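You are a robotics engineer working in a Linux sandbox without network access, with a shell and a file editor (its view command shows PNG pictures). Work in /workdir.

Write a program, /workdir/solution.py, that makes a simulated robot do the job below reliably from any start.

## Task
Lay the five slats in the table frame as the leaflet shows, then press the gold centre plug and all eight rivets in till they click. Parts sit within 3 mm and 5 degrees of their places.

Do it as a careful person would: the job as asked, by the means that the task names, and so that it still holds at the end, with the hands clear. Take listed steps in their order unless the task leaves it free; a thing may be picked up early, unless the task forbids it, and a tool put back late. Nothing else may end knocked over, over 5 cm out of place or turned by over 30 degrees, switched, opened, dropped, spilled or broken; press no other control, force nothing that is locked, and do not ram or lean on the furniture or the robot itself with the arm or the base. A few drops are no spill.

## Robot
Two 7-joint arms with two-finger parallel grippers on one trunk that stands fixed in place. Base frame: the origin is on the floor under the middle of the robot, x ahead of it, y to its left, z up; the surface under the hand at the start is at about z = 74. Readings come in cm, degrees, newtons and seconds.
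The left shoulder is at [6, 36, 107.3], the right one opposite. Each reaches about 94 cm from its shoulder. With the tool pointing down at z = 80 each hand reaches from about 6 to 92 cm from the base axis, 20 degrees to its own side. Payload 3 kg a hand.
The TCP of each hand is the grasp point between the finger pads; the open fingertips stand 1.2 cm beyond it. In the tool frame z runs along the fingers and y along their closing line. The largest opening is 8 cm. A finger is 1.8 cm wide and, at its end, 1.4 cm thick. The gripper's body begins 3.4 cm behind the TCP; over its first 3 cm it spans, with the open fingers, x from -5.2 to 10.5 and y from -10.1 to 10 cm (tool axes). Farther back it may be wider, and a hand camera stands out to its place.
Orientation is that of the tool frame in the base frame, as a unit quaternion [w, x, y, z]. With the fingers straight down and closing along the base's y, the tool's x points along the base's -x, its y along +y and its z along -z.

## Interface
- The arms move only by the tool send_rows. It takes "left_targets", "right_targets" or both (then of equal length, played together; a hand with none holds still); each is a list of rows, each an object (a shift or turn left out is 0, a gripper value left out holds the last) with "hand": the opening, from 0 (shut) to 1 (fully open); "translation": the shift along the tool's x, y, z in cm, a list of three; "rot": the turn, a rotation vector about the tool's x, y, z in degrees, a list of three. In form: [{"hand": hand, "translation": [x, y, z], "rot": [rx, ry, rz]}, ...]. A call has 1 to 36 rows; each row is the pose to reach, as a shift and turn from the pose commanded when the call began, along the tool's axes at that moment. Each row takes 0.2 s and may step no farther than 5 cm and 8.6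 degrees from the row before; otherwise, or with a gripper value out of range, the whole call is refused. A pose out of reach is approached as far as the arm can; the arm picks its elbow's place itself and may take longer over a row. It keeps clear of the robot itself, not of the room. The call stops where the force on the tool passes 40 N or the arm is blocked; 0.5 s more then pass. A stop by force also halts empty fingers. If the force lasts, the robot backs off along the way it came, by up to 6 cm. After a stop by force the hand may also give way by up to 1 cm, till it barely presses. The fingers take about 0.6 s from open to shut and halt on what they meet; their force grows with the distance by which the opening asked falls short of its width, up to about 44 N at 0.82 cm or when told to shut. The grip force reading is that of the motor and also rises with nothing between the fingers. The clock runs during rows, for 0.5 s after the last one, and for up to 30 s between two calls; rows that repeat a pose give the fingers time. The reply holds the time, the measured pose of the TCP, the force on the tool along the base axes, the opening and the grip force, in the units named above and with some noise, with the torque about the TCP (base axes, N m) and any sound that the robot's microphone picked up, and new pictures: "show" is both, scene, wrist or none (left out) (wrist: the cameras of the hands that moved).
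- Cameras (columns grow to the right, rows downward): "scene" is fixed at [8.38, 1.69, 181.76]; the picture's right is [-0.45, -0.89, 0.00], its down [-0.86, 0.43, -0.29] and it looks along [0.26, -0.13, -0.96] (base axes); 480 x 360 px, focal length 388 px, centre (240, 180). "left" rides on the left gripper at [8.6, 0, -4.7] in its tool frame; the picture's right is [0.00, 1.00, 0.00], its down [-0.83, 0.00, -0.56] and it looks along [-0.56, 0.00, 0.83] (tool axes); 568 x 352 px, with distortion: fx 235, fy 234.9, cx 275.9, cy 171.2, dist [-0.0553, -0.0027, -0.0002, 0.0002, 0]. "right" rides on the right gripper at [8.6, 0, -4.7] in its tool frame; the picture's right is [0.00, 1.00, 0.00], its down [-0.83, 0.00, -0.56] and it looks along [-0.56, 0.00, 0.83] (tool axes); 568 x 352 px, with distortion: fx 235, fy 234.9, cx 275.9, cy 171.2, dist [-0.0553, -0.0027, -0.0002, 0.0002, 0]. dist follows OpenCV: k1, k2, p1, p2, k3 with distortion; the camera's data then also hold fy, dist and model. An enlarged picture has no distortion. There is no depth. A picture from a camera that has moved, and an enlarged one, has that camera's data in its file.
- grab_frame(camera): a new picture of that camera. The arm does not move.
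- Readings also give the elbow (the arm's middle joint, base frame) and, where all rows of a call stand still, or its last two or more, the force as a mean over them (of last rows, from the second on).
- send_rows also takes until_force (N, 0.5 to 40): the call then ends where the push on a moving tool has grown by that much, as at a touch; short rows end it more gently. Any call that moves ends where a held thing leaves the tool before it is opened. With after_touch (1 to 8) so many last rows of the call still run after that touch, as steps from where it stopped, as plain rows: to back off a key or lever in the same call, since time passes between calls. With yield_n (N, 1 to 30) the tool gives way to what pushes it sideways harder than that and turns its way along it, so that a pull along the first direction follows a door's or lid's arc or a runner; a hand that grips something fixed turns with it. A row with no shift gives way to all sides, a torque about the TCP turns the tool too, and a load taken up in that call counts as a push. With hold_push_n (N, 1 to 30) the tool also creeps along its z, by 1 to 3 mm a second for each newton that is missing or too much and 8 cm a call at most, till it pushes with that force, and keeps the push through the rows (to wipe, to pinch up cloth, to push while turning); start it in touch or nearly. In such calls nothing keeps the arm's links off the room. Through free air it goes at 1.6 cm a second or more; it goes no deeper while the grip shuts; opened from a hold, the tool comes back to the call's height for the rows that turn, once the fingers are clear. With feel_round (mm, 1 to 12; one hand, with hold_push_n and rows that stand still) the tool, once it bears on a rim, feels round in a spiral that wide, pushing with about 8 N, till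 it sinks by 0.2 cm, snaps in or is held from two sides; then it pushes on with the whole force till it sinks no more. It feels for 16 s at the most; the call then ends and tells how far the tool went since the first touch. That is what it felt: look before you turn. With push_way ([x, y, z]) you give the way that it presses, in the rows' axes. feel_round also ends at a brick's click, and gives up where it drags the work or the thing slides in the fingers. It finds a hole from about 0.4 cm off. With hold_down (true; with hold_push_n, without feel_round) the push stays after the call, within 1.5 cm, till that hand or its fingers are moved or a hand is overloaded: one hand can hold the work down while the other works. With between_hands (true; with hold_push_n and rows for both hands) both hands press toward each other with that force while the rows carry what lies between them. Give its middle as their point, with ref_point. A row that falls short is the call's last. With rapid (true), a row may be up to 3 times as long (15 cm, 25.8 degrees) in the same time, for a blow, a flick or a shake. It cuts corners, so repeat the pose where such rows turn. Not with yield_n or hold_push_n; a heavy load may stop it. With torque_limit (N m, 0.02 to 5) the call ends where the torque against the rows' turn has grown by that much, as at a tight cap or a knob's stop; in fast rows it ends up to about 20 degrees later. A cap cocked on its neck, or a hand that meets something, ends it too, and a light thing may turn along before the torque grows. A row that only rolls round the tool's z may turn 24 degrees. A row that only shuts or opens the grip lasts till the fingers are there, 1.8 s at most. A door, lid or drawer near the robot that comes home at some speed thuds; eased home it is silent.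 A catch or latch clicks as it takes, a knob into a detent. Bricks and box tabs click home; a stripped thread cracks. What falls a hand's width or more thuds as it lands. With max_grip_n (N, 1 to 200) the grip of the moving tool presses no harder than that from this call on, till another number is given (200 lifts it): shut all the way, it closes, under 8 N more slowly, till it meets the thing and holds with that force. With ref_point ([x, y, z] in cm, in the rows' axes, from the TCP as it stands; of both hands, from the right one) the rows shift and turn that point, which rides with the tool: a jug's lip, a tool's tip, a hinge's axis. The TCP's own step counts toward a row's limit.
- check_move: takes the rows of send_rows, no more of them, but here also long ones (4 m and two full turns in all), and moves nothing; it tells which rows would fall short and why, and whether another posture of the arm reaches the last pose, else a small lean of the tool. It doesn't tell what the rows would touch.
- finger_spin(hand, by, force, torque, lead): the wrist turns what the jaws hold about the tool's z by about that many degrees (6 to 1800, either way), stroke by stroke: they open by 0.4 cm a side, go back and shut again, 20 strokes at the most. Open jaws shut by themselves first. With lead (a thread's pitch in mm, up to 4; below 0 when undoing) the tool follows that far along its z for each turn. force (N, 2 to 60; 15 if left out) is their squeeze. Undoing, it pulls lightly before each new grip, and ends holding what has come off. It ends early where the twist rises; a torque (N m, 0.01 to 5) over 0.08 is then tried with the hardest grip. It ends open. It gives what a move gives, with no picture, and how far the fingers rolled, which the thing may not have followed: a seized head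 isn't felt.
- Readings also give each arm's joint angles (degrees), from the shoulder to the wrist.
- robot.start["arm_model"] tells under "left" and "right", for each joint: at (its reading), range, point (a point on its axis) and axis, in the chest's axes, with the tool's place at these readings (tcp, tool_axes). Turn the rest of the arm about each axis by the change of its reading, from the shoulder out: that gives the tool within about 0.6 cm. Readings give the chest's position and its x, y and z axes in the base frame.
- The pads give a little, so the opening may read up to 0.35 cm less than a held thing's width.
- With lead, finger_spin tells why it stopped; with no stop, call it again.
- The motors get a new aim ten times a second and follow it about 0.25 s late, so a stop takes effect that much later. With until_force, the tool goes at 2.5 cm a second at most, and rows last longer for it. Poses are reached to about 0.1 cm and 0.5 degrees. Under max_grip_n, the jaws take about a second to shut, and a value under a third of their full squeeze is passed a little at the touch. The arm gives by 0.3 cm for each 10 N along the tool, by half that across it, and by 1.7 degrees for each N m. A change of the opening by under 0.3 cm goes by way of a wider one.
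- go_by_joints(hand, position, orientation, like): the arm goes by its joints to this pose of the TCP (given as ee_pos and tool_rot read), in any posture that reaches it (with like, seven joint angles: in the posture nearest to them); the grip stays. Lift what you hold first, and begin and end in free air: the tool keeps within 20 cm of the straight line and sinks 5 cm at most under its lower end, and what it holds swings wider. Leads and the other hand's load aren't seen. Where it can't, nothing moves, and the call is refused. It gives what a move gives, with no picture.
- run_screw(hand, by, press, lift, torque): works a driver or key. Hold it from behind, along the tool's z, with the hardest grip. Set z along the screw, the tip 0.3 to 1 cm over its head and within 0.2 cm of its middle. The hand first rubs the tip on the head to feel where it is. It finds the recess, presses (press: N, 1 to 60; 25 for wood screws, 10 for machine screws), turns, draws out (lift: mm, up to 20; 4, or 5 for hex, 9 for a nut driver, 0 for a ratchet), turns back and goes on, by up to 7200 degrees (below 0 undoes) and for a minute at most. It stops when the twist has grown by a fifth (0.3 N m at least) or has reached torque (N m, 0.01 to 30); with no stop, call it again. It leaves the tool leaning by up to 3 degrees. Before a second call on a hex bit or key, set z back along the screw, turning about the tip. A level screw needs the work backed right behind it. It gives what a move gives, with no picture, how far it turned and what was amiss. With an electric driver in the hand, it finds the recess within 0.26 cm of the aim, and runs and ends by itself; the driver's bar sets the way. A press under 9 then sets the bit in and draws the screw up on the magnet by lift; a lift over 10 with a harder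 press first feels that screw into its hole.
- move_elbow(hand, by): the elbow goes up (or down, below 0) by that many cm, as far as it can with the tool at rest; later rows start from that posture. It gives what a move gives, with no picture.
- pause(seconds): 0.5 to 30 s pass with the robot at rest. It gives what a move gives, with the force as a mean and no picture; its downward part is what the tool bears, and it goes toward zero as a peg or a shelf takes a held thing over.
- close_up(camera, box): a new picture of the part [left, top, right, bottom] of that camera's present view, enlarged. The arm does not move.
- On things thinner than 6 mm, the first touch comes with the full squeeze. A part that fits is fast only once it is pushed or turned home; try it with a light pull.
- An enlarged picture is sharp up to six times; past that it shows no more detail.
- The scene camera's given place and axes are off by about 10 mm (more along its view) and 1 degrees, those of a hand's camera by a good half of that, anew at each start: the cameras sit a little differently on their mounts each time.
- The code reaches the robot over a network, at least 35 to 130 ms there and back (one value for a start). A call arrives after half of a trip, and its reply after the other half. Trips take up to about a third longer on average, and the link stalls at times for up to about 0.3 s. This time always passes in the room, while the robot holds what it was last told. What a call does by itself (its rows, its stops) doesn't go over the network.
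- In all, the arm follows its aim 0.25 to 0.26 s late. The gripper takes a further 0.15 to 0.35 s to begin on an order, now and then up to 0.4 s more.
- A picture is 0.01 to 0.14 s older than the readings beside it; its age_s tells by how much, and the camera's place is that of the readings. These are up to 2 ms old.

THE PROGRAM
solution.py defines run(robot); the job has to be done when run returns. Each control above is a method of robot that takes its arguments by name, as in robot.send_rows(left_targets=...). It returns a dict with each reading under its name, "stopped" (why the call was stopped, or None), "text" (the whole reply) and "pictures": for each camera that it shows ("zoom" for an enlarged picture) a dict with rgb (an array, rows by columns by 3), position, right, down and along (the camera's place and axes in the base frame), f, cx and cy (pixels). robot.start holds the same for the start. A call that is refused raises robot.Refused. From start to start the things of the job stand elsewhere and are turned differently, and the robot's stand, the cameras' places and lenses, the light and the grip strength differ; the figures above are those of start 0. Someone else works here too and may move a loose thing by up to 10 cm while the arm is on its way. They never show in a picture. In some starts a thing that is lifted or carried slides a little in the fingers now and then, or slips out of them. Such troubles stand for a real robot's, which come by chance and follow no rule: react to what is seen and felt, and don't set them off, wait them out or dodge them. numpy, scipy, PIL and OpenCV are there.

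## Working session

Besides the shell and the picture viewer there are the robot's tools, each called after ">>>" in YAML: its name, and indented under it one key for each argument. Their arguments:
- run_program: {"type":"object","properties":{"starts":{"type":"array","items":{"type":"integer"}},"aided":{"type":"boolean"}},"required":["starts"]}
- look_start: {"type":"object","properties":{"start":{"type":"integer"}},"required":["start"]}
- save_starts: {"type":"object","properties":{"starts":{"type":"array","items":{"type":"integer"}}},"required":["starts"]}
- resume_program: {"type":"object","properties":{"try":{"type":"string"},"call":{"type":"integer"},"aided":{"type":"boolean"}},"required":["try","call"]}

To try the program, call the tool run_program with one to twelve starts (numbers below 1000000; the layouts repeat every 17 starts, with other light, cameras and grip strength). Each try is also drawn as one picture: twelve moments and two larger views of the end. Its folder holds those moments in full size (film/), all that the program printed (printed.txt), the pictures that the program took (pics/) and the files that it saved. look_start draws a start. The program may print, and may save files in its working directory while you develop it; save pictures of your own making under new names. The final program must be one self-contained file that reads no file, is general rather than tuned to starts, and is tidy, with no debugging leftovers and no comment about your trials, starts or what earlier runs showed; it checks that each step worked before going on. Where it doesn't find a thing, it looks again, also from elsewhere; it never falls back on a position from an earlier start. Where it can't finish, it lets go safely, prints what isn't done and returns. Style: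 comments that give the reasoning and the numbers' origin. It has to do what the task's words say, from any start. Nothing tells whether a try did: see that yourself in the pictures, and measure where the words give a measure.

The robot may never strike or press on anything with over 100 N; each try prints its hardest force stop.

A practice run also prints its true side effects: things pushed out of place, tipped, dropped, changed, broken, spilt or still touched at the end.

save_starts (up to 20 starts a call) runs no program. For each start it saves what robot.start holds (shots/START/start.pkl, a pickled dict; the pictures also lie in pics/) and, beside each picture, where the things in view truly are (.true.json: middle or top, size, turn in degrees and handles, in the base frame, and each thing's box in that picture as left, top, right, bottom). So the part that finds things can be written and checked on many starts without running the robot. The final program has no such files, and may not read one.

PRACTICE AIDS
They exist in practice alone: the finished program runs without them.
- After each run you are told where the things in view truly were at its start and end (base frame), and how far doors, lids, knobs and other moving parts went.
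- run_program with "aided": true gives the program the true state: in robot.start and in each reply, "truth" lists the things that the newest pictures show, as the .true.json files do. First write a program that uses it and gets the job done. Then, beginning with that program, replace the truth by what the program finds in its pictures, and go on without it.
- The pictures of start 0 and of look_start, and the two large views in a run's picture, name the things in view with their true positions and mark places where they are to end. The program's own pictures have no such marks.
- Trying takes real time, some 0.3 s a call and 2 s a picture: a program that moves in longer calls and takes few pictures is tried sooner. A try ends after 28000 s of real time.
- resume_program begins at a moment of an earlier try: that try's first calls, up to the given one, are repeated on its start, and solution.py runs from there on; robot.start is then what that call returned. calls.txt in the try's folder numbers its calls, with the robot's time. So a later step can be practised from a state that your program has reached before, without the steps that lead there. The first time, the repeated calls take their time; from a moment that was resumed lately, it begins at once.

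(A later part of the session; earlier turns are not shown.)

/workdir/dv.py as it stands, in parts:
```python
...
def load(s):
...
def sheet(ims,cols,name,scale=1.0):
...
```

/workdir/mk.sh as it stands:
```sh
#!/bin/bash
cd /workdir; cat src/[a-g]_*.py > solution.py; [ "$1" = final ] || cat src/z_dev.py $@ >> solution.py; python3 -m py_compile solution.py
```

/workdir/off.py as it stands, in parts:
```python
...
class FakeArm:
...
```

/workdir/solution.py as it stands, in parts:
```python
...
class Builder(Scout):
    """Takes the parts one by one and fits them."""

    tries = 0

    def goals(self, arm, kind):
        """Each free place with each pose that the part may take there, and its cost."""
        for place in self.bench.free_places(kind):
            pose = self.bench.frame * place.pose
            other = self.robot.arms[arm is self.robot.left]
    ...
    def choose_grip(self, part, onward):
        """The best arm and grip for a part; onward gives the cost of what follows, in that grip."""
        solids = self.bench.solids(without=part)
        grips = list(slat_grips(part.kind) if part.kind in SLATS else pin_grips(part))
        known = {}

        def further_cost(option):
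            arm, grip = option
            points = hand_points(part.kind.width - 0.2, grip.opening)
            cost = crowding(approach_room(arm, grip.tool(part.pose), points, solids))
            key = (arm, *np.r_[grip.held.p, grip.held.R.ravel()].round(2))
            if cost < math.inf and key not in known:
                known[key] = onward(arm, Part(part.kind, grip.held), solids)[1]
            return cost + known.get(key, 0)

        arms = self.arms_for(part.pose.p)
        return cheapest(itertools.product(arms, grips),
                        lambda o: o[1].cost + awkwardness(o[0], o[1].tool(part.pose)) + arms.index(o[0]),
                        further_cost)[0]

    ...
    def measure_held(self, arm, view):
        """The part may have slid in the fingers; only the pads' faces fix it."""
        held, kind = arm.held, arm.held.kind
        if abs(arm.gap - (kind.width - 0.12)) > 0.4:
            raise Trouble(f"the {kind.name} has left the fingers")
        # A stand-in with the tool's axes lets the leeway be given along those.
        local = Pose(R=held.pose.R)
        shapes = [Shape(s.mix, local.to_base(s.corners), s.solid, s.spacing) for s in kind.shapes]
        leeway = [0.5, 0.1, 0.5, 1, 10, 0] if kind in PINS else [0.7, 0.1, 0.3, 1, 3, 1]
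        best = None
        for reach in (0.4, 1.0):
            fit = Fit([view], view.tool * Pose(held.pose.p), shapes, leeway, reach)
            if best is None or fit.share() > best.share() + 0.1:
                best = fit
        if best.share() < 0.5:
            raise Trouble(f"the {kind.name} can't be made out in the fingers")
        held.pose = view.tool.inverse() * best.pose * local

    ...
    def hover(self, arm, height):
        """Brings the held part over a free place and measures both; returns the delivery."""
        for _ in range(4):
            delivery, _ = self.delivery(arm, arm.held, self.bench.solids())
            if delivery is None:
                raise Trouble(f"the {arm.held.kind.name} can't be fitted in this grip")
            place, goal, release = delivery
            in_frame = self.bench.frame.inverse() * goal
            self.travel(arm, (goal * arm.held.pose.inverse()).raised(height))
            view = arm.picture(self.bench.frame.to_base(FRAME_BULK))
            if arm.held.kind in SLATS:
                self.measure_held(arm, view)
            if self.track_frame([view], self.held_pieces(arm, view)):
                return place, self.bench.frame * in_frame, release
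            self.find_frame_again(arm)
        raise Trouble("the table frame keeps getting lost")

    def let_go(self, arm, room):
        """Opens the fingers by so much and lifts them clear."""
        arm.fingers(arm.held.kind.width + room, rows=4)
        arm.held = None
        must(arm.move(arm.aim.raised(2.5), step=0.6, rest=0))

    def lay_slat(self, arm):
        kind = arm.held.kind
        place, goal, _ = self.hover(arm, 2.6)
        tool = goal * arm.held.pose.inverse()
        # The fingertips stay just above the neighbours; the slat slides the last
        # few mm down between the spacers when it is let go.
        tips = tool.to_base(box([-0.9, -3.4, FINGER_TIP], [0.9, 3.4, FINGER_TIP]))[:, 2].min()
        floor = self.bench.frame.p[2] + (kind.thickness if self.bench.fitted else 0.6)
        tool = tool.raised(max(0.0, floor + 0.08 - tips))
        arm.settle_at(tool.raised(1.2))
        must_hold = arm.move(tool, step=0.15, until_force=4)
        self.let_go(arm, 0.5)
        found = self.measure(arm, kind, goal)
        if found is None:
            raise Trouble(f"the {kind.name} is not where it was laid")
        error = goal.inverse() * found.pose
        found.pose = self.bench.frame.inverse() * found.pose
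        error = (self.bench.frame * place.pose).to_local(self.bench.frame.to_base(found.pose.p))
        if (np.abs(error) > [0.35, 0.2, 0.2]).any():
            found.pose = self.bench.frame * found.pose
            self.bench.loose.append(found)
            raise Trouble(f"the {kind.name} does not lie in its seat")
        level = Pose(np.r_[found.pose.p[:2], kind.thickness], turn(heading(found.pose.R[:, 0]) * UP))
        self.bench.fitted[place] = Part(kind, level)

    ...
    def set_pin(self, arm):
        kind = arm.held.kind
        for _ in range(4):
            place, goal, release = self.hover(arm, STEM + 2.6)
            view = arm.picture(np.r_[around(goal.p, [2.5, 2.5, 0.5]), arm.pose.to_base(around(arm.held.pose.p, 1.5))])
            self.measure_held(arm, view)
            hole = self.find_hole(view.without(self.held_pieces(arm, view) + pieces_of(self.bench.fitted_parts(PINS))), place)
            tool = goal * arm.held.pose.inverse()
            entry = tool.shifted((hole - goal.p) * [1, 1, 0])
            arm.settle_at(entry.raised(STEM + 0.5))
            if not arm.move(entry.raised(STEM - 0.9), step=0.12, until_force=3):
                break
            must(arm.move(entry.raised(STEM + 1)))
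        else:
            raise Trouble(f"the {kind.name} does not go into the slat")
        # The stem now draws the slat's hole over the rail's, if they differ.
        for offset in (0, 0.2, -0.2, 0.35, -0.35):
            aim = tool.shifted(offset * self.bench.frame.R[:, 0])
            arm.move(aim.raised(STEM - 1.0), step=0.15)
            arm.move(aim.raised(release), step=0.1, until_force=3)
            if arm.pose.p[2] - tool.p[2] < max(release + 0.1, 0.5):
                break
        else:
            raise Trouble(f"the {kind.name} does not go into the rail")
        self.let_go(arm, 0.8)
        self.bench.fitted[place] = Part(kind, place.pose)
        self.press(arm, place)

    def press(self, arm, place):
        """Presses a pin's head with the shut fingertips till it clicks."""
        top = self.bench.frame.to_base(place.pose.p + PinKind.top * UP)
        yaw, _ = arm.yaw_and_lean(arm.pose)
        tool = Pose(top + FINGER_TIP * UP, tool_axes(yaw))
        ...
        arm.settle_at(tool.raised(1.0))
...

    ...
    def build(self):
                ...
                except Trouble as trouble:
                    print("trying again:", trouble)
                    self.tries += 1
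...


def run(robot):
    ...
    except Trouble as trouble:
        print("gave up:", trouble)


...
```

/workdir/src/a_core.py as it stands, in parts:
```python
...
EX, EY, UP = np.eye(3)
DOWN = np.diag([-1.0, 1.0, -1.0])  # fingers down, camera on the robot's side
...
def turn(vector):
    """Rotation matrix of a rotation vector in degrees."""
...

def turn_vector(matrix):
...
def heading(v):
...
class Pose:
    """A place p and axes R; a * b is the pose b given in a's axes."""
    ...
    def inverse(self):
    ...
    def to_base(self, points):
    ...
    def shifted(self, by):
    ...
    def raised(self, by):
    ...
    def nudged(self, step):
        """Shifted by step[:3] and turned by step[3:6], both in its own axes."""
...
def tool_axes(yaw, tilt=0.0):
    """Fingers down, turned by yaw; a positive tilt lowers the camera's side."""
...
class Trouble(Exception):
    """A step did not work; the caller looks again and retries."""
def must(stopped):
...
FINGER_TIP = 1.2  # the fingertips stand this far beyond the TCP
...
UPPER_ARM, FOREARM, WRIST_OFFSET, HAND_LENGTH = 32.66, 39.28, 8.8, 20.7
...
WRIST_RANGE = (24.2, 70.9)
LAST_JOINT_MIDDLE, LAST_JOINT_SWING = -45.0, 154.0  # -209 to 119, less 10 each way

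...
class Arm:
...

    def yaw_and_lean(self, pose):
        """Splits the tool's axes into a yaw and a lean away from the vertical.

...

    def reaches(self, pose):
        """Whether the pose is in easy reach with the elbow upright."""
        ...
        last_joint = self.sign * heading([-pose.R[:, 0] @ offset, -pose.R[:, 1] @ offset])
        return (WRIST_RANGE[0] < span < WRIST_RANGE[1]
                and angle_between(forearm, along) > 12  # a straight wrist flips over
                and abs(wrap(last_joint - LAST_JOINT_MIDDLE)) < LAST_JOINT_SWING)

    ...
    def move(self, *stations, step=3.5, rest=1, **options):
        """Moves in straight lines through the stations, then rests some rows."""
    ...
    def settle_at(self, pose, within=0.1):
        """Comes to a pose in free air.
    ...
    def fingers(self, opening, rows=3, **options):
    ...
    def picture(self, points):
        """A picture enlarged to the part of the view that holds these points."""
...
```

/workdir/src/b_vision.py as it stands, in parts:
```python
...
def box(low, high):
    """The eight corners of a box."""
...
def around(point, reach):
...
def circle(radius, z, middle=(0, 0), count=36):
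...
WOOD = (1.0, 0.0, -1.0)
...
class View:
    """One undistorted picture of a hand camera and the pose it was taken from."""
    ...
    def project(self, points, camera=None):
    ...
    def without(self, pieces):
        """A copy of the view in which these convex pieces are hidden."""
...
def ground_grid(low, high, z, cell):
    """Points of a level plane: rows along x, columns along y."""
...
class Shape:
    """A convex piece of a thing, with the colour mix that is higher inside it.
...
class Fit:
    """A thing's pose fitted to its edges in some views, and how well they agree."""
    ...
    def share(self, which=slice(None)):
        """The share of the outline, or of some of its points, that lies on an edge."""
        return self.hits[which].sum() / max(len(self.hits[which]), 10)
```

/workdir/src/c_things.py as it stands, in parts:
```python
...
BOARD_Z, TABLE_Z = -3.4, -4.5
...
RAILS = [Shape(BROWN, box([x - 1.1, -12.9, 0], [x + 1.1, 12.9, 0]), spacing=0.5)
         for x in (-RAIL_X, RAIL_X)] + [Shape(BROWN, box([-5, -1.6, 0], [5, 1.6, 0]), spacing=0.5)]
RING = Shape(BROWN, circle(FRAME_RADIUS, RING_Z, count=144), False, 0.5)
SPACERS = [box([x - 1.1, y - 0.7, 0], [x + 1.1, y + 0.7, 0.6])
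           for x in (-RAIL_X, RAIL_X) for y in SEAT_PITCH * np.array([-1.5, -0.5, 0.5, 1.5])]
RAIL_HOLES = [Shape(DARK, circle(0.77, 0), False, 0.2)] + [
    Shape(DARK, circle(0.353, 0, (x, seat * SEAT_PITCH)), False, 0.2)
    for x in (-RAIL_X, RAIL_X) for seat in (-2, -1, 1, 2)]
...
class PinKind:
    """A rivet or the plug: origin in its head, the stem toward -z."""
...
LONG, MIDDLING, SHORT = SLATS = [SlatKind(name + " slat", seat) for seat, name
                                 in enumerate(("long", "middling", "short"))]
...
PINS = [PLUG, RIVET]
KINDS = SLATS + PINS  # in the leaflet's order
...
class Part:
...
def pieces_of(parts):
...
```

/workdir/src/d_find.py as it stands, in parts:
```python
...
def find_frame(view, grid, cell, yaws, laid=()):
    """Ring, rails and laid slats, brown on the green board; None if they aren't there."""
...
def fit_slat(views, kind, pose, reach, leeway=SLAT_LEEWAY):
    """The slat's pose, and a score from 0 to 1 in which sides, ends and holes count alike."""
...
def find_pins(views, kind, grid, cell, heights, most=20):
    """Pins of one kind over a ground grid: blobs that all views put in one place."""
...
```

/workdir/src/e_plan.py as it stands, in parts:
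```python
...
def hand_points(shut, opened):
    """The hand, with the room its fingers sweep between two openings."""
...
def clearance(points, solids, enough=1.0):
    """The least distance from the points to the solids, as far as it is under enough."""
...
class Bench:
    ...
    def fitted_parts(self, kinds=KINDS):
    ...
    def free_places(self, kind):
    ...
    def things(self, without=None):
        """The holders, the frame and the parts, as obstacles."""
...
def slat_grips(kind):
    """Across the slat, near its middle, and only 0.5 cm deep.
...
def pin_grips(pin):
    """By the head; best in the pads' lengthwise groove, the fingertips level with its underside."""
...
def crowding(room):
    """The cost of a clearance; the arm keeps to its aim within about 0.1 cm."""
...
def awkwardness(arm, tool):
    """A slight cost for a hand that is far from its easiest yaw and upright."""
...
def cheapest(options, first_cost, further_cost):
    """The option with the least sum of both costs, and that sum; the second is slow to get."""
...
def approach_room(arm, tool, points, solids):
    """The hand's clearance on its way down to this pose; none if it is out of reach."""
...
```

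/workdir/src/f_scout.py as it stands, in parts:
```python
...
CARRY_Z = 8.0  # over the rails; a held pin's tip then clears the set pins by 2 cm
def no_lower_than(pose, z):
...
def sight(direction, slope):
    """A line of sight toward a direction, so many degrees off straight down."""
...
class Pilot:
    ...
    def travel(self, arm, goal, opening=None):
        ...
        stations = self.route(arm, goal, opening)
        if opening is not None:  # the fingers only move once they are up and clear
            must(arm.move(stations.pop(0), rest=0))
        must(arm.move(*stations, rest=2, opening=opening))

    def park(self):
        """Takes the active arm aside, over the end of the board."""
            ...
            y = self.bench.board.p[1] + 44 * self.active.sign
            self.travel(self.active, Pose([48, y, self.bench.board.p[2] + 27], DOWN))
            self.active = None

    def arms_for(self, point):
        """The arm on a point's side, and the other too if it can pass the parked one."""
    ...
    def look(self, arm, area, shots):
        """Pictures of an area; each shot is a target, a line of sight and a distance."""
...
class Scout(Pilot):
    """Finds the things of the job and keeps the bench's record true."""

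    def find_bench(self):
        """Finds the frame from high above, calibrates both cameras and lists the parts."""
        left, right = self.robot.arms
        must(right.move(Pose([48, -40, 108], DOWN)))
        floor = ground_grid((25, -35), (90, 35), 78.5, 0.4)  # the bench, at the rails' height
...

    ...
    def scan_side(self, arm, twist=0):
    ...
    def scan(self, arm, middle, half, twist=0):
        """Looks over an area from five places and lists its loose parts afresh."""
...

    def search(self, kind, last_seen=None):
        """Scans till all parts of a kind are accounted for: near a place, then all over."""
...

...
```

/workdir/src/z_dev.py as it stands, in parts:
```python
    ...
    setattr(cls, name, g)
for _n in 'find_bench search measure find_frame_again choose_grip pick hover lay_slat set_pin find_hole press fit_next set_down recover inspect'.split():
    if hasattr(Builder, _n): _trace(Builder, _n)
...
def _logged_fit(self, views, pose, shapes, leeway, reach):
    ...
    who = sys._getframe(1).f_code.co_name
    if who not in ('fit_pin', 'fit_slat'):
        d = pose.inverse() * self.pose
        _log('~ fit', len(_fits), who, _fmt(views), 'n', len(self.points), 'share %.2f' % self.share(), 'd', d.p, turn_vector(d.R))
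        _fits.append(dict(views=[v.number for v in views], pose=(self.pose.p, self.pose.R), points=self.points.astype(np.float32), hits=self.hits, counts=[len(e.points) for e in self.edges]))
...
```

```bash
cd /workdir && python3 - <<'E'
def sub(f,a,b):
    s=open(f).read(); assert a in s,(f,a); open(f,'w').write(s.replace(a,b))
sub('src/a_core.py','''LAST_JOINT_MIDDLE, LAST''','''# An upper arm that leans back farther than this can put the elbow into the wall.
UPPER_ARM_SLOPE = 97.0
LAST_JOINT_MIDDLE, LAST''')
sub('src/a_core.py','''        return (WRIST_RANGE[0] < span < WRIST_RANGE[1]
''','''        cosine = (span**2 + UPPER_ARM**2 - FOREARM**2) / (2 * span * UPPER_ARM)
        upper_arm = math.degrees(math.asin(wrist[2] / span) + math.acos(np.clip(cosine, -1, 1)))
        return (WRIST_RANGE[0] < span < WRIST_RANGE[1] and upper_arm < UPPER_ARM_SLOPE
''')
sub('src/a_core.py','''    def yaw_and_lean(self''','''    def holds(self, kind):
        """Whether the fingers are as far apart as on such a part; the pads give 0.1 cm."""
        return abs(self.gap - (kind.width - 0.1)) < 0.3

    def yaw_and_lean(self''')
sub('src/f_scout.py','''        if opening is not None:  # the fingers only move once they are up and clear
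            must(arm.move(stations.pop(0), rest=0))
''','''        if opening is not None and stations[0].p[2] > arm.aim.p[2] + 0.1:
            must(arm.move(stations.pop(0), rest=0))  # the fingers move only once they are clear
''')
sub('src/f_scout.py','Pose([48, y,','Pose([52, y,')
sub('src/f_scout.py','Pose([48, -40, 108], DOWN)','Pose([52, -42, 108], DOWN)')
s=open('src/f_scout.py').read()
a=s.index('    def search(self')
s=s[:a]+'''    def scan_round(self, point):
        """For a part that was moved or has slipped: it is within 10 cm or so."""
        middle = np.r_[point[:2], self.bench.board.p[2] + BOARD_Z]
        self.scan(self.arms_for(middle)[0], middle, [17, 17], 15 * (self.troubles % 3 - 1))

    def search(self, kind):
        """Scans the whole bench from new places till a part of this kind turns up."""
        twist = 20 * (-1) ** self.troubles
        for area in (*self.robot.arms, None):
            if area:
                self.scan_side(area, twist)
            else:
                self.scan(self.active, self.bench.board.to_base([0, 0, BOARD_Z]), [22, 22], twist)
            if any(part.kind is kind for part in self.bench.loose):
                return
        raise Trouble(f"no {kind.name} is to be found")

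    def look_closely(self, arm, kind, pose):
        """Two close pictures of a part; after a trouble, from the other side."""
        slat, side = kind in SLATS, arm.sign * (-1) ** self.troubles
        area = pose.to_base(box([-15, -4, -2], [15, 4, 1])) if slat else around(pose.p, [4, 4, 2])
        return self.look(arm, area, [(pose.p, sight(direction, 30), 26 if slat else 17)
                                     for direction in (50 * side, 0)])

    def measure(self, views, kind, pose):
        """The part near a pose; None if it isn't there."""
        if kind in SLATS:
            pose, quality = fit_slat(views, kind, pose, 1.0)
            return Part(kind, pose, quality) if quality > 0.6 else None
        grid = ground_grid(pose.p - 2.5, pose.p + 2.5, pose.p[2], 0.15)
        found = find_pins(views, kind, grid, 0.15, np.arange(-1.2, 1.3, 0.3), most=3)
        found = [pin for pin in found if np.linalg.norm(pin.pose.p - pose.p) < 1.2]
        return max(found, key=lambda pin: pin.quality, default=None)

    def track_frame(self, views, hidden=(), reach=0.5):
        """Follows the frame, which lies loose, and notes whether it has got out of reach."""
        bench, frame, leeway = self.bench, self.bench.frame, np.array([1, 1, 0, 0, 0, 3]) * reach
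        views = [view.without(list(hidden) + pieces_of(bench.loose + bench.fitted_parts(PINS)))
                 for view in views]
        laid, fits = [part for part in bench.fitted.values() if part.kind in SLATS], []
        if laid:  # they hide the rails, but show the frame's yaw just as well
            faces = [Shape(WOOD, slat.pose.to_base(slat.kind.top), spacing=0.5) for slat in laid]
            fits.append(Fit(views, frame, faces, leeway, reach))
            frame, leeway, reach = fits[0].pose, [0.3, 0.1, 0, 0, 0, 0.1], 0.4
        cover = [frame.to_base(corners) for corners in SPACERS + pieces_of(laid)]
        fits.append(Fit([view.without(cover) for view in views], frame,
                        RAILS + [RING] + RAIL_HOLES, leeway, reach))
        self.frame_lost = min(fit.share() for fit in fits if len(fit.hits) >= 10 or fit is fits[-1]) < 0.45
        if not self.frame_lost:
            bench.frame = fits[-1].pose

    def find_frame_again(self, arm):
        bench, last = self.bench, self.bench.frame
        for direction in (0, 40, -40):
            yaw = round(heading(last.R[:, 0]))
            views = self.look(arm, around(last.p, [26, 26, 0]), [
                (last.p, sight(direction + turned, slope), 38) for turned, slope in ((0, 10), (40, 30))])
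            laid = pieces_of(part for part in bench.fitted.values() if part.kind in SLATS)
            grid = ground_grid(last.p - 30, last.p + 30, last.p[2], 0.4)
            bench.frame = find_frame(views[0], grid, 0.4, range(yaw - 60, yaw + 61, 3), laid) or last
            self.track_frame(views, reach=1.5)
            if not self.frame_lost:
                return
            bench.frame = last
        raise Trouble("the table frame is not to be found")
'''
s=s.replace('''    """Finds the things of the job and keeps the bench's record true."""
''','''    """Finds the things of the job and keeps the bench's record true."""
    troubles = 0  # since the last part was fitted
    frame_lost = False
''')
open('src/f_scout.py','w').write(s)
E
cat > src/g_job.py <<'E'


# ---------------------------------------------------------------- the job

STEM = PinKind.underside - PinKind.tip  # a pin this far over its place has its tip on the slat
MOST_TROUBLES = 8  # for one part


class Builder(Scout):
    """Takes the parts one by one and fits them."""

    # ---- choosing

    def best_release(self, arm, held, solids, goals):
        """Of the goals (cost, pose, ...), the best that the hand has room for, and its cost."""
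        back = held.pose.inverse()
        points = hand_points(held.kind.width, held.kind.width + 0.8)
        return cheapest(
            goals, lambda goal: goal[0] + awkwardness(arm, goal[1] * back),
            lambda goal: 0 if approach_room(arm, goal[1] * back, points, solids) > 0.12 else math.inf)

    def delivery(self, arm, held, solids):
        """Where to fit a held part: (cost, its pose when let go, the place), and the whole cost."""
        kind, places = held.kind, self.bench.free_places(held.kind)
        poses = [self.bench.frame * place.pose for place in places]
        if kind in SLATS:
            far = [np.linalg.norm(pose.p - arm.shoulder) / 5 for pose in poses]
            spins, heights = (0, 180) if kind is LONG else (0,), (2.0,)
        else:  # the holes that the other arm would find hardest come first
            other = self.robot.arms[arm is self.robot.left]
            far = [-np.linalg.norm(pose.p - other.shoulder) / 5 for pose in poses]
            spins, heights = range(0, 360, 15), (0.25, 0.45, 0.65, 0.85, 1.1)
        return self.best_release(arm, held, solids, [
            (cost - min(far) + 2 * height, pose.nudged([0, 0, height, 0, 0, spin]), place)
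            for place, pose, cost in zip(places, poses, far) for spin in spins for height in heights])

    def resting_place(self, arm, held, solids):
        """Where to lay a part down so that it can be taken up better: (cost, pose), and the cost."""
        kind, board, goals = held.kind, self.bench.board, []
        for x, y in itertools.product((0, 8, -8), (24, 28, 21, 31)):
            spot = board.to_base([x, y * arm.sign, BOARD_Z])
            if kind in SLATS:
                poses = [Pose(spot + kind.thickness * UP, turn(yaw * UP)) for yaw in (0, 180)]
            else:  # head toward the robot, so that the hand can lean that way to take it
                poses = [Pose(spot + (kind.width / 2 + 0.1) * UP, turn(yaw * UP) @ turn(-tilt * EY) @ turn(spin * UP))
                         for yaw in range(-90, 91, 30) if arm.reaches(Pose(spot, tool_axes(yaw, -48)))
                         for tilt in (80, 95) for spin in range(0, 360, 6)]
                poses = [pose for pose in poses if abs((pose.R @ held.pose.R.T)[2, 1]) < 0.06]
            goals += [(abs(x) / 8 + abs(y - 24) / 4, pose) for pose in poses
                      if clearance(pose.to_base(kind.skin), self.bench.things(), 2.5) > 2]
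        return self.best_release(arm, held, solids, goals)

    def choose_grip(self, part, onward):
        """The best arm and grip for a part; onward gives the cost of what follows, in that grip."""
        solids = self.bench.solids(without=part)
        grips = list(slat_grips(part.kind) if part.kind in SLATS else pin_grips(part))
        known = {}

        def further_cost(option):
            arm, grip = option
            points = hand_points(part.kind.width - 0.2, grip.opening)
            cost = crowding(approach_room(arm, grip.tool(part.pose), points, solids))
            # A pin is round, so its spin in the fingers makes no difference later on.
            key = (arm, *grip.held.p, *grip.held.R[:, 2 if part.kind in PINS else 0].round(2))
            if cost < math.inf and key not in known:
                known[key] = onward(arm, Part(part.kind, grip.held), solids)[1]
            return cost + known.get(key, 0)

        arms = self.arms_for(part.pose.p)
        return cheapest(itertools.product(arms, grips),
                        lambda o: o[1].cost + awkwardness(o[0], o[1].tool(part.pose)) + 3 * arms.index(o[0]),
                        further_cost)[0]

    # ---- taking and leaving

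    def fetch(self, kind):
        """Takes up a part of this kind in a grip that it can be fitted in; returns the arm."""
        bench = self.bench
        if not any(part.kind is kind for part in bench.loose):
            self.search(kind)
        part = min((part for part in bench.loose if part.kind is kind),
                   key=lambda part: (part.failures, self.arms_for(part.pose.p)[0] is not self.active))
        part.failures += 1
        views = self.look_closely(self.arms_for(part.pose.p)[0], kind, part.pose)
        found = self.measure(views, kind, part.pose)
        if found is None:
            self.unsure_at = part.pose.p
            raise Trouble(f"the {kind.name} is not where it was")
        part.pose = found.pose
        choice = self.choose_grip(part, self.delivery)
        if choice:
            self.pick(part, *choice)
            return choice[0]
        choice = self.choose_grip(part, self.resting_place)
        if choice is None:
            raise Trouble(f"there is no room to grip the {kind.name}")
        arm = choice[0]
        self.pick(part, *choice)
        goal, _ = self.resting_place(arm, arm.held, bench.solids())
        self.set_down(arm, goal[1] if goal else part.pose)
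        raise Trouble(f"the {kind.name} had to be laid down for a better grip")

    def pick(self, part, arm, grip):
        kind, tool = part.kind, grip.tool(part.pose)
        self.travel(arm, tool.raised(4), grip.opening)
        # Someone may have moved the part meanwhile, so a last look comes first.
        view = arm.picture(np.concatenate([around(c, 1.0) for c in part.pose.to_base(kind.skin)]))
        pose, quality = (fit_slat if kind in SLATS else fit_pin)([view], kind, part.pose, 0.5, [0.3, 0.3, 0, 0, 0, 1])
        if quality < 0.55 or np.linalg.norm(pose.p - part.pose.p) > 0.25:
            raise Trouble(f"the {kind.name} is not where it was")
        arm.settle_at(tool.raised(1.6))
        must(arm.move(tool, step=0.2, until_force=4))
        arm.fingers(0, rows=5)
        if not arm.holds(kind):
            arm.fingers(grip.opening)
            raise Trouble(f"the fingers did not close on the {kind.name}")
        self.bench.loose.remove(part)
        arm.held, self.taken = Part(kind, arm.pose.inverse() * part.pose), part
        # Slowly at first, and along an upright pin's axis, since it may stand in a hole.
        way = part.pose.R[:, 2] if kind in PINS and part.pose.R[2, 2] > 0.95 else UP
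        must(arm.move(arm.aim.shifted(2.6 * way), step=0.65, rest=0))

    def let_go(self, arm, room):
        """Opens the fingers by so much and lifts them clear."""
        arm.fingers(arm.held.kind.width + room, rows=4)
        arm.held = None
        arm.move(arm.aim.raised(2.5), step=0.6, rest=0)

    def set_down(self, arm, pose):
        """Puts the held part down on the bench."""
        tool, part = pose * arm.held.pose.inverse(), self.taken
        self.travel(arm, tool.raised(2))
        arm.move(tool, step=0.15, until_force=3)
        part.pose = arm.pose * arm.held.pose
        self.let_go(arm, 0.8)
        self.bench.loose.append(part)

    def measure_held(self, arm, view):
        """The part may have slid or swung in the fingers; only the pads' faces fix it."""
        held, kind = arm.held, arm.held.kind
        if not arm.holds(kind):
            raise Trouble(f"the {kind.name} has left the fingers")
        # A stand-in with the tool's axes lets the leeway be given along those.
        local = Pose(R=held.pose.R)
        shapes = [Shape(s.mix, local.to_base(s.corners), s.solid, s.spacing) for s in kind.shapes]
        leeway, swung = ([0.5, 0.1, 0.5, 1, 10, 0], 20) if kind in PINS else ([0.7, 0.1, 0.3, 1, 3, 1], 5)
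        best = None
        for x, z, pitch in [(0, 0, 0), (0, 0.5, 0), (0.6, 0, 0), (-0.6, 0, 0), (0, 0, swung), (0, 0, -swung)]:
            start = (view.tool * Pose(held.pose.p)).nudged([x, 0, z, 0, pitch, 0])
            fit = Fit([view], start, shapes, leeway, 0.5)
            if best is None or fit.evenness() > best.evenness() + 0.05:
                best = fit
            if best.evenness() > 0.85:
                break
        if best.evenness() < 0.5:
            raise Trouble(f"the {kind.name} can't be made out in the fingers")
        held.pose = view.tool.inverse() * best.pose * local

    def hover(self, arm, height, area):
        """Brings the held part to this height over a free place and pictures both.

        Returns the place, the part's pose when let go, in the frame's axes, and
        the view with the held part hidden.
        """
        for _ in range(3):
            goal, _ = self.delivery(arm, arm.held, self.bench.solids())
            if goal is None:
                raise Trouble(f"the {arm.held.kind.name} can't be fitted in this grip")
            _, release, place = goal
            above = Pose(self.bench.frame.to_base(place.pose.p + height * UP), release.R)
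            self.travel(arm, above * arm.held.pose.inverse())
            view = arm.picture(around(above.p, area))
            before = arm.held.pose
            self.measure_held(arm, view)
            if np.linalg.norm(turn_vector(before.R.T @ arm.held.pose.R)) < 5:
                return (place, self.bench.frame.inverse() * release,
                        view.without(map(view.tool.to_base, arm.held.pieces)))
        raise Trouble(f"the {arm.held.kind.name} keeps swinging in the fingers")

    # ---- slats

    def lay_slat(self, arm):
        bench, kind = self.bench, arm.held.kind
        place, release, view = self.hover(arm, 2.6, [15, 20, 4])
        self.track_frame([view])
        if self.frame_lost:
            raise Trouble("the table frame is not where it was")
        seat = Pose(place.pose.p, release.R)
        tool = bench.frame * seat * arm.held.pose.inverse()
        # A finger is all but as thick as the gap between two slats, so its tip stays
        # above the neighbour, and the slat settles between the spacers when let go.
        tips = tool.to_base(box([-0.9, -3.4, FINGER_TIP], [0.9, 3.4, FINGER_TIP]))[:, 2].min()
        floor = bench.frame.p[2] + (kind.thickness if bench.fitted else 0.6)
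        tool = tool.raised(max(0.0, floor + 0.1 - tips))
        arm.settle_at(tool.raised(0.8))
        arm.move(tool, step=0.15, until_force=4)
        if not arm.holds(kind):
            raise Trouble(f"the {kind.name} has left the fingers")
        self.let_go(arm, 0.5)
        # It counts as loose till it is seen to lie in its seat.
        slat = self.taken
        slat.pose = bench.frame * seat
        bench.loose.append(slat)
        views = self.look_closely(arm, kind, slat.pose)
        found = self.measure(views, kind, slat.pose)
        if found is None:
            raise Trouble(f"the {kind.name} is not where it was laid")
        slat.pose = found.pose
        self.track_frame(views)
        lies = bench.frame.inverse() * slat.pose
        off = (lies.to_base(kind.top) - seat.to_base(kind.top))[[4, 13]]  # the middles of both ends
        if (np.abs(off) > [0.35, 0.25, 0.3]).any():
            raise Trouble(f"the {kind.name} does not lie in its seat")
        bench.loose.remove(slat)
        bench.fitted[place] = Part(kind, Pose(np.r_[lies.p[:2], seat.p[2]], turn(heading(lies.R[:, 0]) * UP)))

    # ---- pins

    def find_hole(self, view, place):
        """The middle of the slat's hole over a pin's place, in the frame's axes.

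        Pressing shifts the loose frame a little; the hole shows by how much.
        """
        bench, slat = self.bench, self.bench.fitted[place.slat]
        holes = slat.pose.to_base([[x, 0, 0] for x, _ in slat.kind.holes])
        number = np.linalg.norm(holes - place.pose.p, axis=1).argmin()
        pose = bench.frame * slat.pose
        fit = Fit([view.without(pieces_of(bench.fitted_parts(PINS)))], pose,
                  [slat.kind.shapes[0], slat.kind.shapes[1 + number]], [0.4, 0.3, 0, 0, 0, 0], 0.4)
        self.frame_lost = fit.share(fit.shape == 1) < 0.5
        if self.frame_lost:
            raise Trouble(f"the hole in the {slat.kind.name} is not where it was")
        bench.frame = bench.frame.shifted(fit.pose.p - pose.p)
        return holes[number]

    def set_pin(self, arm):
        bench, kind = self.bench, arm.held.kind
        place, release, view = self.hover(arm, STEM + 2.6, [2.5, 2.5, 2])
        hole, rail_hole, seated = self.find_hole(view, place), place.pose.p, place.pose.p[2]

        def tool_at(point, height):
            return bench.frame * Pose([*point[:2], seated + height], release.R) * arm.held.pose.inverse()

        arm.settle_at(tool_at(hole, STEM + 0.4), within=0.08)
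        if arm.move(tool_at(hole, STEM - 0.9), step=0.12, until_force=3):
            raise Trouble(f"the {kind.name} does not go into the slat")
        # If the two holes differ, the stem now draws the slat's over the rail's.
        lowest = release.p[2] - seated
        for offset in (0, 0.2, -0.2, 0.35, -0.35):
            point = rail_hole + offset * EX
            arm.move(tool_at(point, 1.1), step=0.15, rest=0)
            if not arm.move(tool_at(point, lowest), step=0.1, until_force=3):
                break
            if arm.pose.p[2] < tool_at(point, 0.45).p[2]:  # 0.7 would be on top of the rail
                break
        else:
            raise Trouble(f"the {kind.name} does not go into the rail")
        if not arm.holds(kind):
            raise Trouble(f"the {kind.name} has left the fingers")
        self.let_go(arm, 0.8)
        slat = bench.fitted[place.slat]
        slat.pose.p[0] = np.clip(slat.pose.p[0], -0.1, 0.1)  # the stem's play in the holes
        bench.fitted[place] = Part(kind, place.pose)
        self.press(place)

    def press(self, place):
        """Presses a pin's head with the shut fingertips till it clicks."""
        top = self.bench.frame.to_base(place.pose.p + (PinKind.top + FINGER_TIP) * UP)
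        options = [(arm, Pose(top, tool_axes(yaw))) for arm in self.robot.arms for yaw in range(-180, 180, 15)]
        solids = self.bench.solids()
        best, _ = cheapest(
            options, lambda o: awkwardness(*o) + 5 * (o[0] is not self.active),
            lambda o: crowding(approach_room(o[0], o[1].raised(1.5), hand_points(0, 0), solids)))
        if best is None:
            raise Trouble(f"the {place.kind.name} is out of reach")
        arm, tool = best
        self.travel(arm, tool.raised(2.5), 0)
        arm.settle_at(tool.raised(1.0))
        heard = len(self.robot.sounds)
        for force in (6, 10, 16, 25):
            arm.move(tool.raised(-0.2 - force / 25), step=0.08, until_force=force)
            arm.move(tool.raised(0.6), step=0.3, rest=0)
            if "snap" in self.robot.sounds[heard:]:
                break

    # ---- the whole

    def recover(self):
        """After a trouble: lifts the hand clear and makes sure of what is in doubt."""
        arm = self.active
        arm.move(no_lower_than(arm.aim, self.bench.board.p[2] + CARRY_Z), step=0.8)
        if arm.held and not arm.holds(arm.held.kind):
            arm.held, self.unsure_at = None, arm.pose.p
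        elif arm.held:
            arm.held.failures += 1
            if arm.held.kind in SLATS or arm.held.failures > 2:
                self.set_down(arm, self.taken.pose)
        if self.frame_lost:
            self.find_frame_again(arm)
        if self.unsure_at is not None:
            self.scan_round(self.unsure_at)
            self.unsure_at = None

    def fit_next(self, kind):
        for self.troubles in range(MOST_TROUBLES):
            try:
                if self.troubles:
                    self.recover()
                arm = self.active if self.active.held else self.fetch(kind)
                (self.lay_slat if kind in SLATS else self.set_pin)(arm)
                return
            except Trouble as trouble:
                print("trying again:", trouble)
        raise Trouble(f"a {kind.name} could not be fitted")

    def build(self):
        self.unsure_at = self.taken = None
        self.find_bench()
        for kind in KINDS:
            while self.bench.free_places(kind):
                self.fit_next(kind)


def run(robot):
    builder = Builder(robot)
    try:
        builder.build()
        builder.park()
    except Trouble as trouble:
        print("gave up:", trouble)
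E
python3 - <<'E'
def sub(f,a,b):
    s=open(f).read(); assert a in s,(f,a); open(f,'w').write(s.replace(a,b))
sub('/workdir/src/b_vision.py','''max(len(self.hits[which]), 10)
''','''max(len(self.hits[which]), 10)

    def evenness(self):
        """The mean share over the shapes in view, so that a small hole counts like a long side."""
        return np.mean([self.share(self.shape == number) for number in np.unique(self.shape)] or [0])
''')
sub('/workdir/src/z_dev.py',"'find_bench search measure","'find_bench search fetch measure")
sub('/workdir/src/z_dev.py',"if who not in ('fit_pin', 'fit_slat'):","if who not in ('fit_pin', 'fit_slat') or sys._getframe(2).f_code.co_name in ('pick', 'measure', 'inspect'):")
sub('/workdir/src/z_dev.py',"'share %.2f' % self.share(),","'share %.2f %.2f' % (self.share(), self.evenness()),")
E
cat > vw.py <<'E'
"""vw.py RUN out cols items...   item: v12 (view) or f7 (fit overlay)"""
import sys,pickle,glob
from off import *
from PIL import Image
def load_run(run):
    d=pickle.load(open(f'runs/{run}/data.pkl','rb')); files=sorted(glob.glob(f'runs/{run}/pics/*_zoom.png'),key=lambda f:int(f.split('/')[-1].split('_')[0]))
    def view(n):
        v=d['views'][n]; a=FakeArm(v['side'],Pose(*v['m'])); a.given_mount=Pose(*v['gm']); a.white_balance=v['wb']; a.pose=Pose(v['p'],v['R']); a.gap=v['gap']
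        w=View(a,dict(v['pic'],rgb=np.array(Image.open(files[n]).convert('RGB')))); w.number=n; return w
    return d,view
if __name__=='__main__':
    d,view=load_run(sys.argv[1]); ims=[]
    for it in sys.argv[4:]:
        n=int(it[1:])
        if it[0]=='v': ims.append(np.clip(view(n).rgb,0,255).astype(np.uint8))
        else:
            f=d['fits'][n]; at=0
            for k,c in zip(f['views'],f['counts']):
                v=view(k); im=np.clip(v.rgb,0,255).astype(np.uint8).copy()
                for u,h in zip(v.project(Pose(*f['pose']).to_base(f['points'][at:at+c])),f['hits'][at:at+c]): cv2.circle(im,(int(round(u[0])),int(round(u[1]))),1,(0,255,255) if h else (255,0,0),-1)
                at+=c; ims.append(im)
    sheet(ims,int(sys.argv[3]),sys.argv[2])
E
cat > lg.sh <<'E'
#!/bin/bash
# lg.sh RUN : short log; lg.sh RUN a b : full lines a..b
f=/workdir/runs/$1/log.txt
if [ -z "$2" ]; then grep -n 'trying\|gave\|not done\|STOP.*\(left the\|blocked\)\|Error\|> fit_next' $f | cut -c1-120 | sed 's/ F \[.*STOP/ STOP/'
else sed -n "$2,$3p" $f | sed -e 's/ el \[.*q \[[^]]*\]//' -e 's/; the commanded.*//' -e 's/stopped in row \([0-9]*\) ([a-z]* hand)/r\1/' -e 's/  */ /g' | grep -v '^ *# pic\|> track_frame\|> measure_held\|> choose_grip\|^ <[a-z ]* P\[' | cut -c1-${W:-150}; fi
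E
chmod +x lg.sh; ./mk.sh
```

```text
(no output)
```

>>> run_program:
  starts: [0,1,2]
  aided: true

```text
start 0: the program ran to its end; ended at 415 s after 200 calls; force stops 0; side effects: none; picture: runs/012_start0/film.png
truly, at the start (base frame, cm): long teak slat middle [46.0, 12.2, 75.8], turned -90.0 degrees; middling teak slat middle [46.0, 19.2, 75.8], turned 90.0 degrees; middling teak slat middle [46.0, -28.2, 75.8], turned -90.0 degrees; short teak slat middle [46.0, 26.2, 75.8], turned 90.0 degrees; short teak slat middle [53.4, -34.5, 75.8], turned 94.0 degrees; black push rivet middle [46.7, 39.1, 75.5], turned 43.0 degrees; black push rivet middle [40.5, 36.1, 75.5], turned -97.0 degrees; black push rivet middle [53.1, 36.1, 75.5], turned -168.0 degrees; black push rivet middle [42.6, -49.6, 76.6], turned -180.0 degrees; black push rivet middle [62.4, -26.4, 76.6], turned -19.0 degrees; black push rivet middle [56.9, -42.5, 76.6], turned -175.0 degrees; black push rivet middle [41.4, -55.4, 75.5], turned 125.0 degrees; gold centre plug middle [29.3, -38.1, 76.6], turned 131.0 degrees; table leaflet middle [77.3, -1.9, 87.3], turned -84.0 degrees; side table frame middle [46.0, -8.0, 77.1], turned -90.0 degrees; table job board middle [46.0, -8.0, 75.7], turned -90.0 degrees
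truly, at the end (base frame, cm): long teak slat middle [46.0, -8.0, 79.2], turned -90.0 degrees; middling teak slat middle [46.0, -2.6, 79.2], turned 90.0 degrees; middling teak slat middle [46.1, -13.5, 79.2], turned -90.0 degrees; short teak slat middle [45.9, 3.1, 79.2], turned 90.0 degrees; short teak slat middle [46.0, -19.0, 79.2], turned -90.0 degrees; black push rivet middle [46.7, 39.1, 75.5], turned 43.0 degrees; black push rivet middle [40.5, 36.1, 75.5], turned -97.0 degrees; black push rivet middle [53.1, 36.1, 75.5], turned -168.0 degrees; black push rivet middle [42.6, -49.6, 76.6], turned -180.0 degrees; black push rivet middle [62.4, -26.4, 76.6], turned -19.0 degrees; black push rivet middle [56.9, -42.5, 76.6], turned -175.0 degrees; black push rivet middle [41.4, -55.4, 75.5], turned 125.0 degrees; gold centre plug middle [29.3, -38.1, 76.6], turned 131.0 degrees; side table frame middle [46.0, -8.0, 77.1], turned -90.0 degrees; table job board middle [46.0, -8.0, 75.7], turned -90.0 degrees; table leaflet middle [77.3, -1.9, 87.3], turned -84.0 degrees
trying again: stopped in row 12 (left hand): the held thing left the tool; the commanded pose is now the measured one
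trying again: stopped in row 9 (left hand): the arm was blocked (forearm on something outside); the commanded pose is now the measured one
trying again: stopped in row 8 (left hand): the arm was blocked (forearm on something outside); the commanded pose is now the measured one
trying again: stopped in row 4 (left hand): the arm was blocked (forearm on something outside); the commanded pose is now the measured one
trying again: stopped in row 3 (left hand): the arm was blocked (forearm on something outside); the commanded pose is now the measured one
trying again: stopped in row 4 (left hand): the arm was blocked (forearm on something outside); the commanded pose is now the measured one
trying again: stopped in row 3 (left hand): the arm was blocked (forearm on something outside); the commanded pose is now the measured one
trying again: stopped in row 3 (left hand): the arm was blocked (forearm on something outside); the commanded pose is now the measured one
trying again: stopped in row 3 (left hand): the arm was blocked (forearm on something outside); the commanded pose is now the measured one
trying again: stopped in row 3 (left hand): the arm was blocked (forearm on something outside); the commanded pose is now the measured one
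gave up: a plug could not be fitted
pictures 59 calls 141 snaps 0 other sounds [" ['thud']"]

start 1: the program ran to its end; ended at 1090 s after 522 calls; force stops 0; side effects: st rivet0 is still touched; picture: runs/012_start1/film.png
truly, at the start (base frame, cm): long teak slat middle [61.0, 27.2, 75.8], turned -90.0 degrees; middling teak slat middle [61.0, 34.2, 75.8], turned 90.0 degrees; middling teak slat middle [61.0, -13.2, 75.8], turned -90.0 degrees; short teak slat middle [61.0, 41.2, 75.8], turned 90.0 degrees; short teak slat middle [61.0, -20.2, 75.8], turned -90.0 degrees; black push rivet middle [62.1, 56.1, 75.5], turned 149.0 degrees; black push rivet middle [50.4, 55.6, 75.5], turned -55.0 degrees; black push rivet middle [56.4, 56.1, 75.5], turned 2.0 degrees; black push rivet middle [61.3, 51.9, 75.5], turned -64.0 degrees; black push rivet middle [56.1, -38.7, 75.5], turned -80.0 degrees; black push rivet middle [62.5, -36.6, 75.5], turned 110.0 degrees; black push rivet middle [45.6, -22.4, 76.6], turned -76.0 degrees; black push rivet middle [52.8, -37.8, 75.5], turned 30.0 degrees; gold centre plug middle [62.3, -30.5, 76.7], turned 76.0 degrees; side table frame middle [61.0, 7.0, 77.1], turned -90.0 degrees; table job board middle [61.0, 7.0, 75.7], turned -90.0 degrees
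truly, at the end (base frame, cm): long teak slat middle [61.0, 6.9, 79.2], turned -90.0 degrees; middling teak slat middle [61.1, 12.5, 79.2], turned 90.0 degrees; middling teak slat middle [61.0, 1.4, 79.2], turned -90.0 degrees; short teak slat middle [61.0, 18.0, 79.2], turned 90.0 degrees; short teak slat middle [61.0, -4.1, 79.2], turned -90.0 degrees; black push rivet middle [56.0, 1.4, 83.8], turned -165.0 degrees; black push rivet middle [66.2, 17.9, 79.3], turned -85.0 degrees; black push rivet middle [55.8, 17.9, 79.3], turned -58.0 degrees; black push rivet middle [55.8, 12.4, 79.3], turned 13.0 degrees; black push rivet middle [66.2, 1.4, 79.3], turned -79.0 degrees; black push rivet middle [55.8, -4.1, 79.3], turned 171.0 degrees; black push rivet middle [66.2, -4.1, 79.3], turned -65.0 degrees; black push rivet middle [66.2, 12.4, 79.3], turned 29.0 degrees; gold centre plug middle [61.0, 6.9, 79.3], turned 166.0 degrees; side table frame middle [61.0, 6.9, 77.1], turned -90.0 degrees; table job board middle [61.0, 7.0, 75.7], turned -90.0 degrees
trying again: the plug does not go into the rail
trying again: the plug does not go into the slat
trying again: stopped in row 15 (left hand): the held thing left the tool; the commanded pose is now the measured one
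trying again: the hole in the middling slat is not where it was
trying again: the hole in the middling slat is not where it was
trying again: the hole in the middling slat is not where it was
trying again: the hole in the middling slat is not where it was
trying again: the hole in the middling slat is not where it was
trying again: the hole in the middling slat is not where it was
trying again: the hole in the middling slat is not where it was
trying again: the hole in the middling slat is not where it was
gave up: a rivet could not be fitted
pictures 124 calls 398 snaps 8 other sounds []

start 2: the program ran to its end; ended at 841 s after 422 calls; force stops 0; side effects: st rivet3 is still touched; picture: runs/012_start2/film.png
truly, at the start (base frame, cm): long teak slat middle [61.0, 22.2, 75.8], turned -90.0 degrees; middling teak slat middle [61.0, 29.2, 75.8], turned 90.0 degrees; middling teak slat middle [61.0, -18.2, 75.8], turned -90.0 degrees; short teak slat middle [61.0, 36.2, 75.8], turned 90.0 degrees; short teak slat middle [61.0, -25.2, 75.8], turned -90.0 degrees; black push rivet middle [71.0, 48.3, 75.5], turned -157.0 degrees; black push rivet middle [61.2, 49.3, 75.5], turned 65.0 degrees; black push rivet middle [77.8, 31.4, 76.6], turned -85.0 degrees; black push rivet middle [53.7, 50.2, 75.5], turned 110.0 degrees; black push rivet middle [77.5, -36.2, 76.6], turned -46.0 degrees; black push rivet middle [47.3, -23.9, 76.6], turned -174.0 degrees; black push rivet middle [63.6, -41.8, 75.5], turned -87.0 degrees; black push rivet middle [54.2, -37.4, 76.6], turned 60.0 degrees; gold centre plug middle [46.0, -27.7, 76.6], turned -175.0 degrees; side table frame middle [61.0, 2.0, 77.1], turned -90.0 degrees; table job board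 middle [61.0, 2.0, 75.7], turned -90.0 degrees
truly, at the end (base frame, cm): long teak slat middle [60.9, 1.9, 79.2], turned -90.0 degrees; middling teak slat middle [61.0, 7.4, 79.2], turned 90.0 degrees; middling teak slat middle [60.9, -3.5, 79.2], turned -90.0 degrees; short teak slat middle [60.8, 13.0, 79.2], turned 90.0 degrees; short teak slat middle [61.0, -9.0, 79.2], turned -90.0 degrees; black push rivet middle [71.0, 48.3, 75.5], turned -157.0 degrees; black push rivet middle [61.3, 49.2, 75.5], turned 65.0 degrees; black push rivet middle [77.7, 31.5, 76.6], turned -84.0 degrees; black push rivet middle [66.2, 12.7, 83.8], turned 110.0 degrees; black push rivet middle [55.8, -9.0, 79.3], turned -46.0 degrees; black push rivet middle [66.2, -3.5, 79.3], turned -166.0 degrees; black push rivet middle [66.2, 7.5, 79.3], turned -58.0 degrees; black push rivet middle [66.2, -9.0, 79.3], turned 2.0 degrees; gold centre plug middle [61.0, 2.0, 79.3], turned 154.0 degrees; side table frame middle [61.0, 2.0, 77.1], turned -90.0 degrees; table job board middle [61.0, 2.0, 75.7], turned -90.0 degrees
trying again: the rivet does not go into the rail
trying again: the hole in the short slat is not where it was
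trying again: the hole in the short slat is not where it was
trying again: the hole in the short slat is not where it was
trying again: the hole in the short slat is not where it was
trying again: the hole in the short slat is not where it was
trying again: the hole in the short slat is not where it was
trying again: the hole in the short slat is not where it was
gave up: a rivet could not be fitted
pictures 100 calls 322 snaps 5 other sounds []
```

```bash
cd /workdir && ./lg.sh 012_start0 | head -12; grep -n 'blocked' runs/012_start0/log.txt | head -1; n=$(grep -n 'blocked' runs/012_start0/log.txt | head -1 | cut -d: -f1); sed -n "$((n-12)),$((n+6))p" runs/012_start0/log.txt | sed -e 's/ F \[[^]]*\]//' -e 's/  */ /g' | cut -c1-140; ./lg.sh 012_start1 | cut -c1-80
```

```text
78:> fit_next long slat
129:> fit_next middling slat
183:> fit_next middling slat
234:> fit_next short slat
290:> fit_next short slat
315:   . t319 l 16 [49.84  6.73 86.3 ] y0 l0 F [-0.9 -1.4 -0.1] gap 0.00 el [ 19.  24. 135.] q [ 49  17 -15 132   8  32 
318:trying again: stopped in row 12 (left hand): the held thing left the tool; the commanded pose is now the measured on
344:  . t352 l 12 [41.88 22.4  92.52] y-34 l4 F [ 0.9 -0.3  0.3] gap 7.97 el [ 10.  42. 139.] q [ 64 -16 -46 155 -16  41
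346:trying again: stopped in row 9 (left hand): the arm was blocked (forearm on something outside); the commanded pose i
399:> fit_next plug
401:  . t396 l 16 [ 45.72  17.53 100.77] y-8 l4 F [-0.1  0.   0.6] gap 8.02 el [ 10.  42. 139.] q [ 70 -17 -43 142 -18  
403:trying again: stopped in row 8 (left hand): the arm was blocked (forearm on something outside); the commanded pose i
344:  . t352 l 12 [41.88 22.4  92.52] y-34 l4 F [ 0.9 -0.3  0.3] gap 7.97 el [ 10.  42. 139.] q [ 64 -16 -46 155 -16  41  -2]  STOP stopped in row 9 (left hand): the arm was blocked (forearm on something outside); the commanded pose is now the measured one 
 < scan None P[77.77 -1.82 73.91] y5.3 l0.0
 <rivet P[30.38 28.54 77.63] y-0.0 l0.8 q0.92 f0>
 <rivet P[46.66 39.16 76.5 ] y0.0 l0.2 q0.88 f0>
 <rivet P[53.07 36.17 76.48] y-0.0 l0.4 q0.70 f0>
 <rivet P[40.49 36. 76.65] y2.2 l26.9 q0.69 f0>
 <plug P[ 29.36 -38.08 77.56] y0.1 l3.8 q0.75 f0>
 <rivet P[ 56.92 -42.46 77.58] y-0.0 l1.0 q0.84 f0>
 <rivet P[ 42.64 -49.55 77.61] y-0.4 l1.8 q0.82 f0>
 <rivet P[ 62.37 -26.32 77.52] y0.0 l3.2 q0.82 f0>
 <rivet P[ 41.44 -55.35 76.45] y-0.0 l2.5 q0.82 f0>
 <short slat P[45.9 20.98 76.46] y0.5 l0.8 q0.99 f0> cpu 13.5
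 > fetch short slat
 . t352 l 12 [41.88 22.4 92.52] y-34 l4 gap 7.97 el [ 10. 42. 139.] q [ 64 -16 -46 155 -16 41 -2] STOP stopped in row 9 (left hand): the arm
 !! fetch stopped in row 9 (left hand): the arm was blocked (forearm on something outside); the commanded pose is now the measured one
trying again: stopped in row 9 (left hand): the arm was blocked (forearm on something outside); the commanded pose is now the measured one
 > recover
 . t353 l 2 [41.9 22.43 92.52] y-34 l4 gap 7.97 el [ 10. 42. 139.] q [ 64 -16 -46 155 -16 41 -1] 
 > fetch short slat
 . t356 l 14 [44.86 16.03 93.6 ] y30 l15 gap 7.97 el [ 14. 32. 139.] q [ 64 1 -37 137 3 57 55] 
78:> fit_next long slat
132:> fit_next middling slat
182:> fit_next middling slat
234:> fit_next short slat
284:> fit_next short slat
335:> fit_next plug
380:trying again: the plug does not go into the rail
399:trying again: the plug does not go into the slat
425:> fit_next rivet
470:> fit_next rivet
517:> fit_next rivet
564:> fit_next rivet
609:> fit_next rivet
657:> fit_next rivet
707:> fit_next rivet
733:   . t722 l 19 [57.01 21.28 86.52] y15 l0 F [-0.6 -2.5  0.3] gap 0.01 el [ 2
736:trying again: stopped in row 15 (left hand): the held thing left the tool; t
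801:> fit_next rivet
835:trying again: the hole in the middling slat is not where it was
859:trying again: the hole in the middling slat is not where it was
883:trying again: the hole in the middling slat is not where it was
933:trying again: the hole in the middling slat is not where it was
957:trying again: the hole in the middling slat is not where it was
981:trying again: the hole in the middling slat is not where it was
1031:trying again: the hole in the middling slat is not where it was
1055:trying again: the hole in the middling slat is not where it was
1057:gave up: a rivet could not be fitted
```

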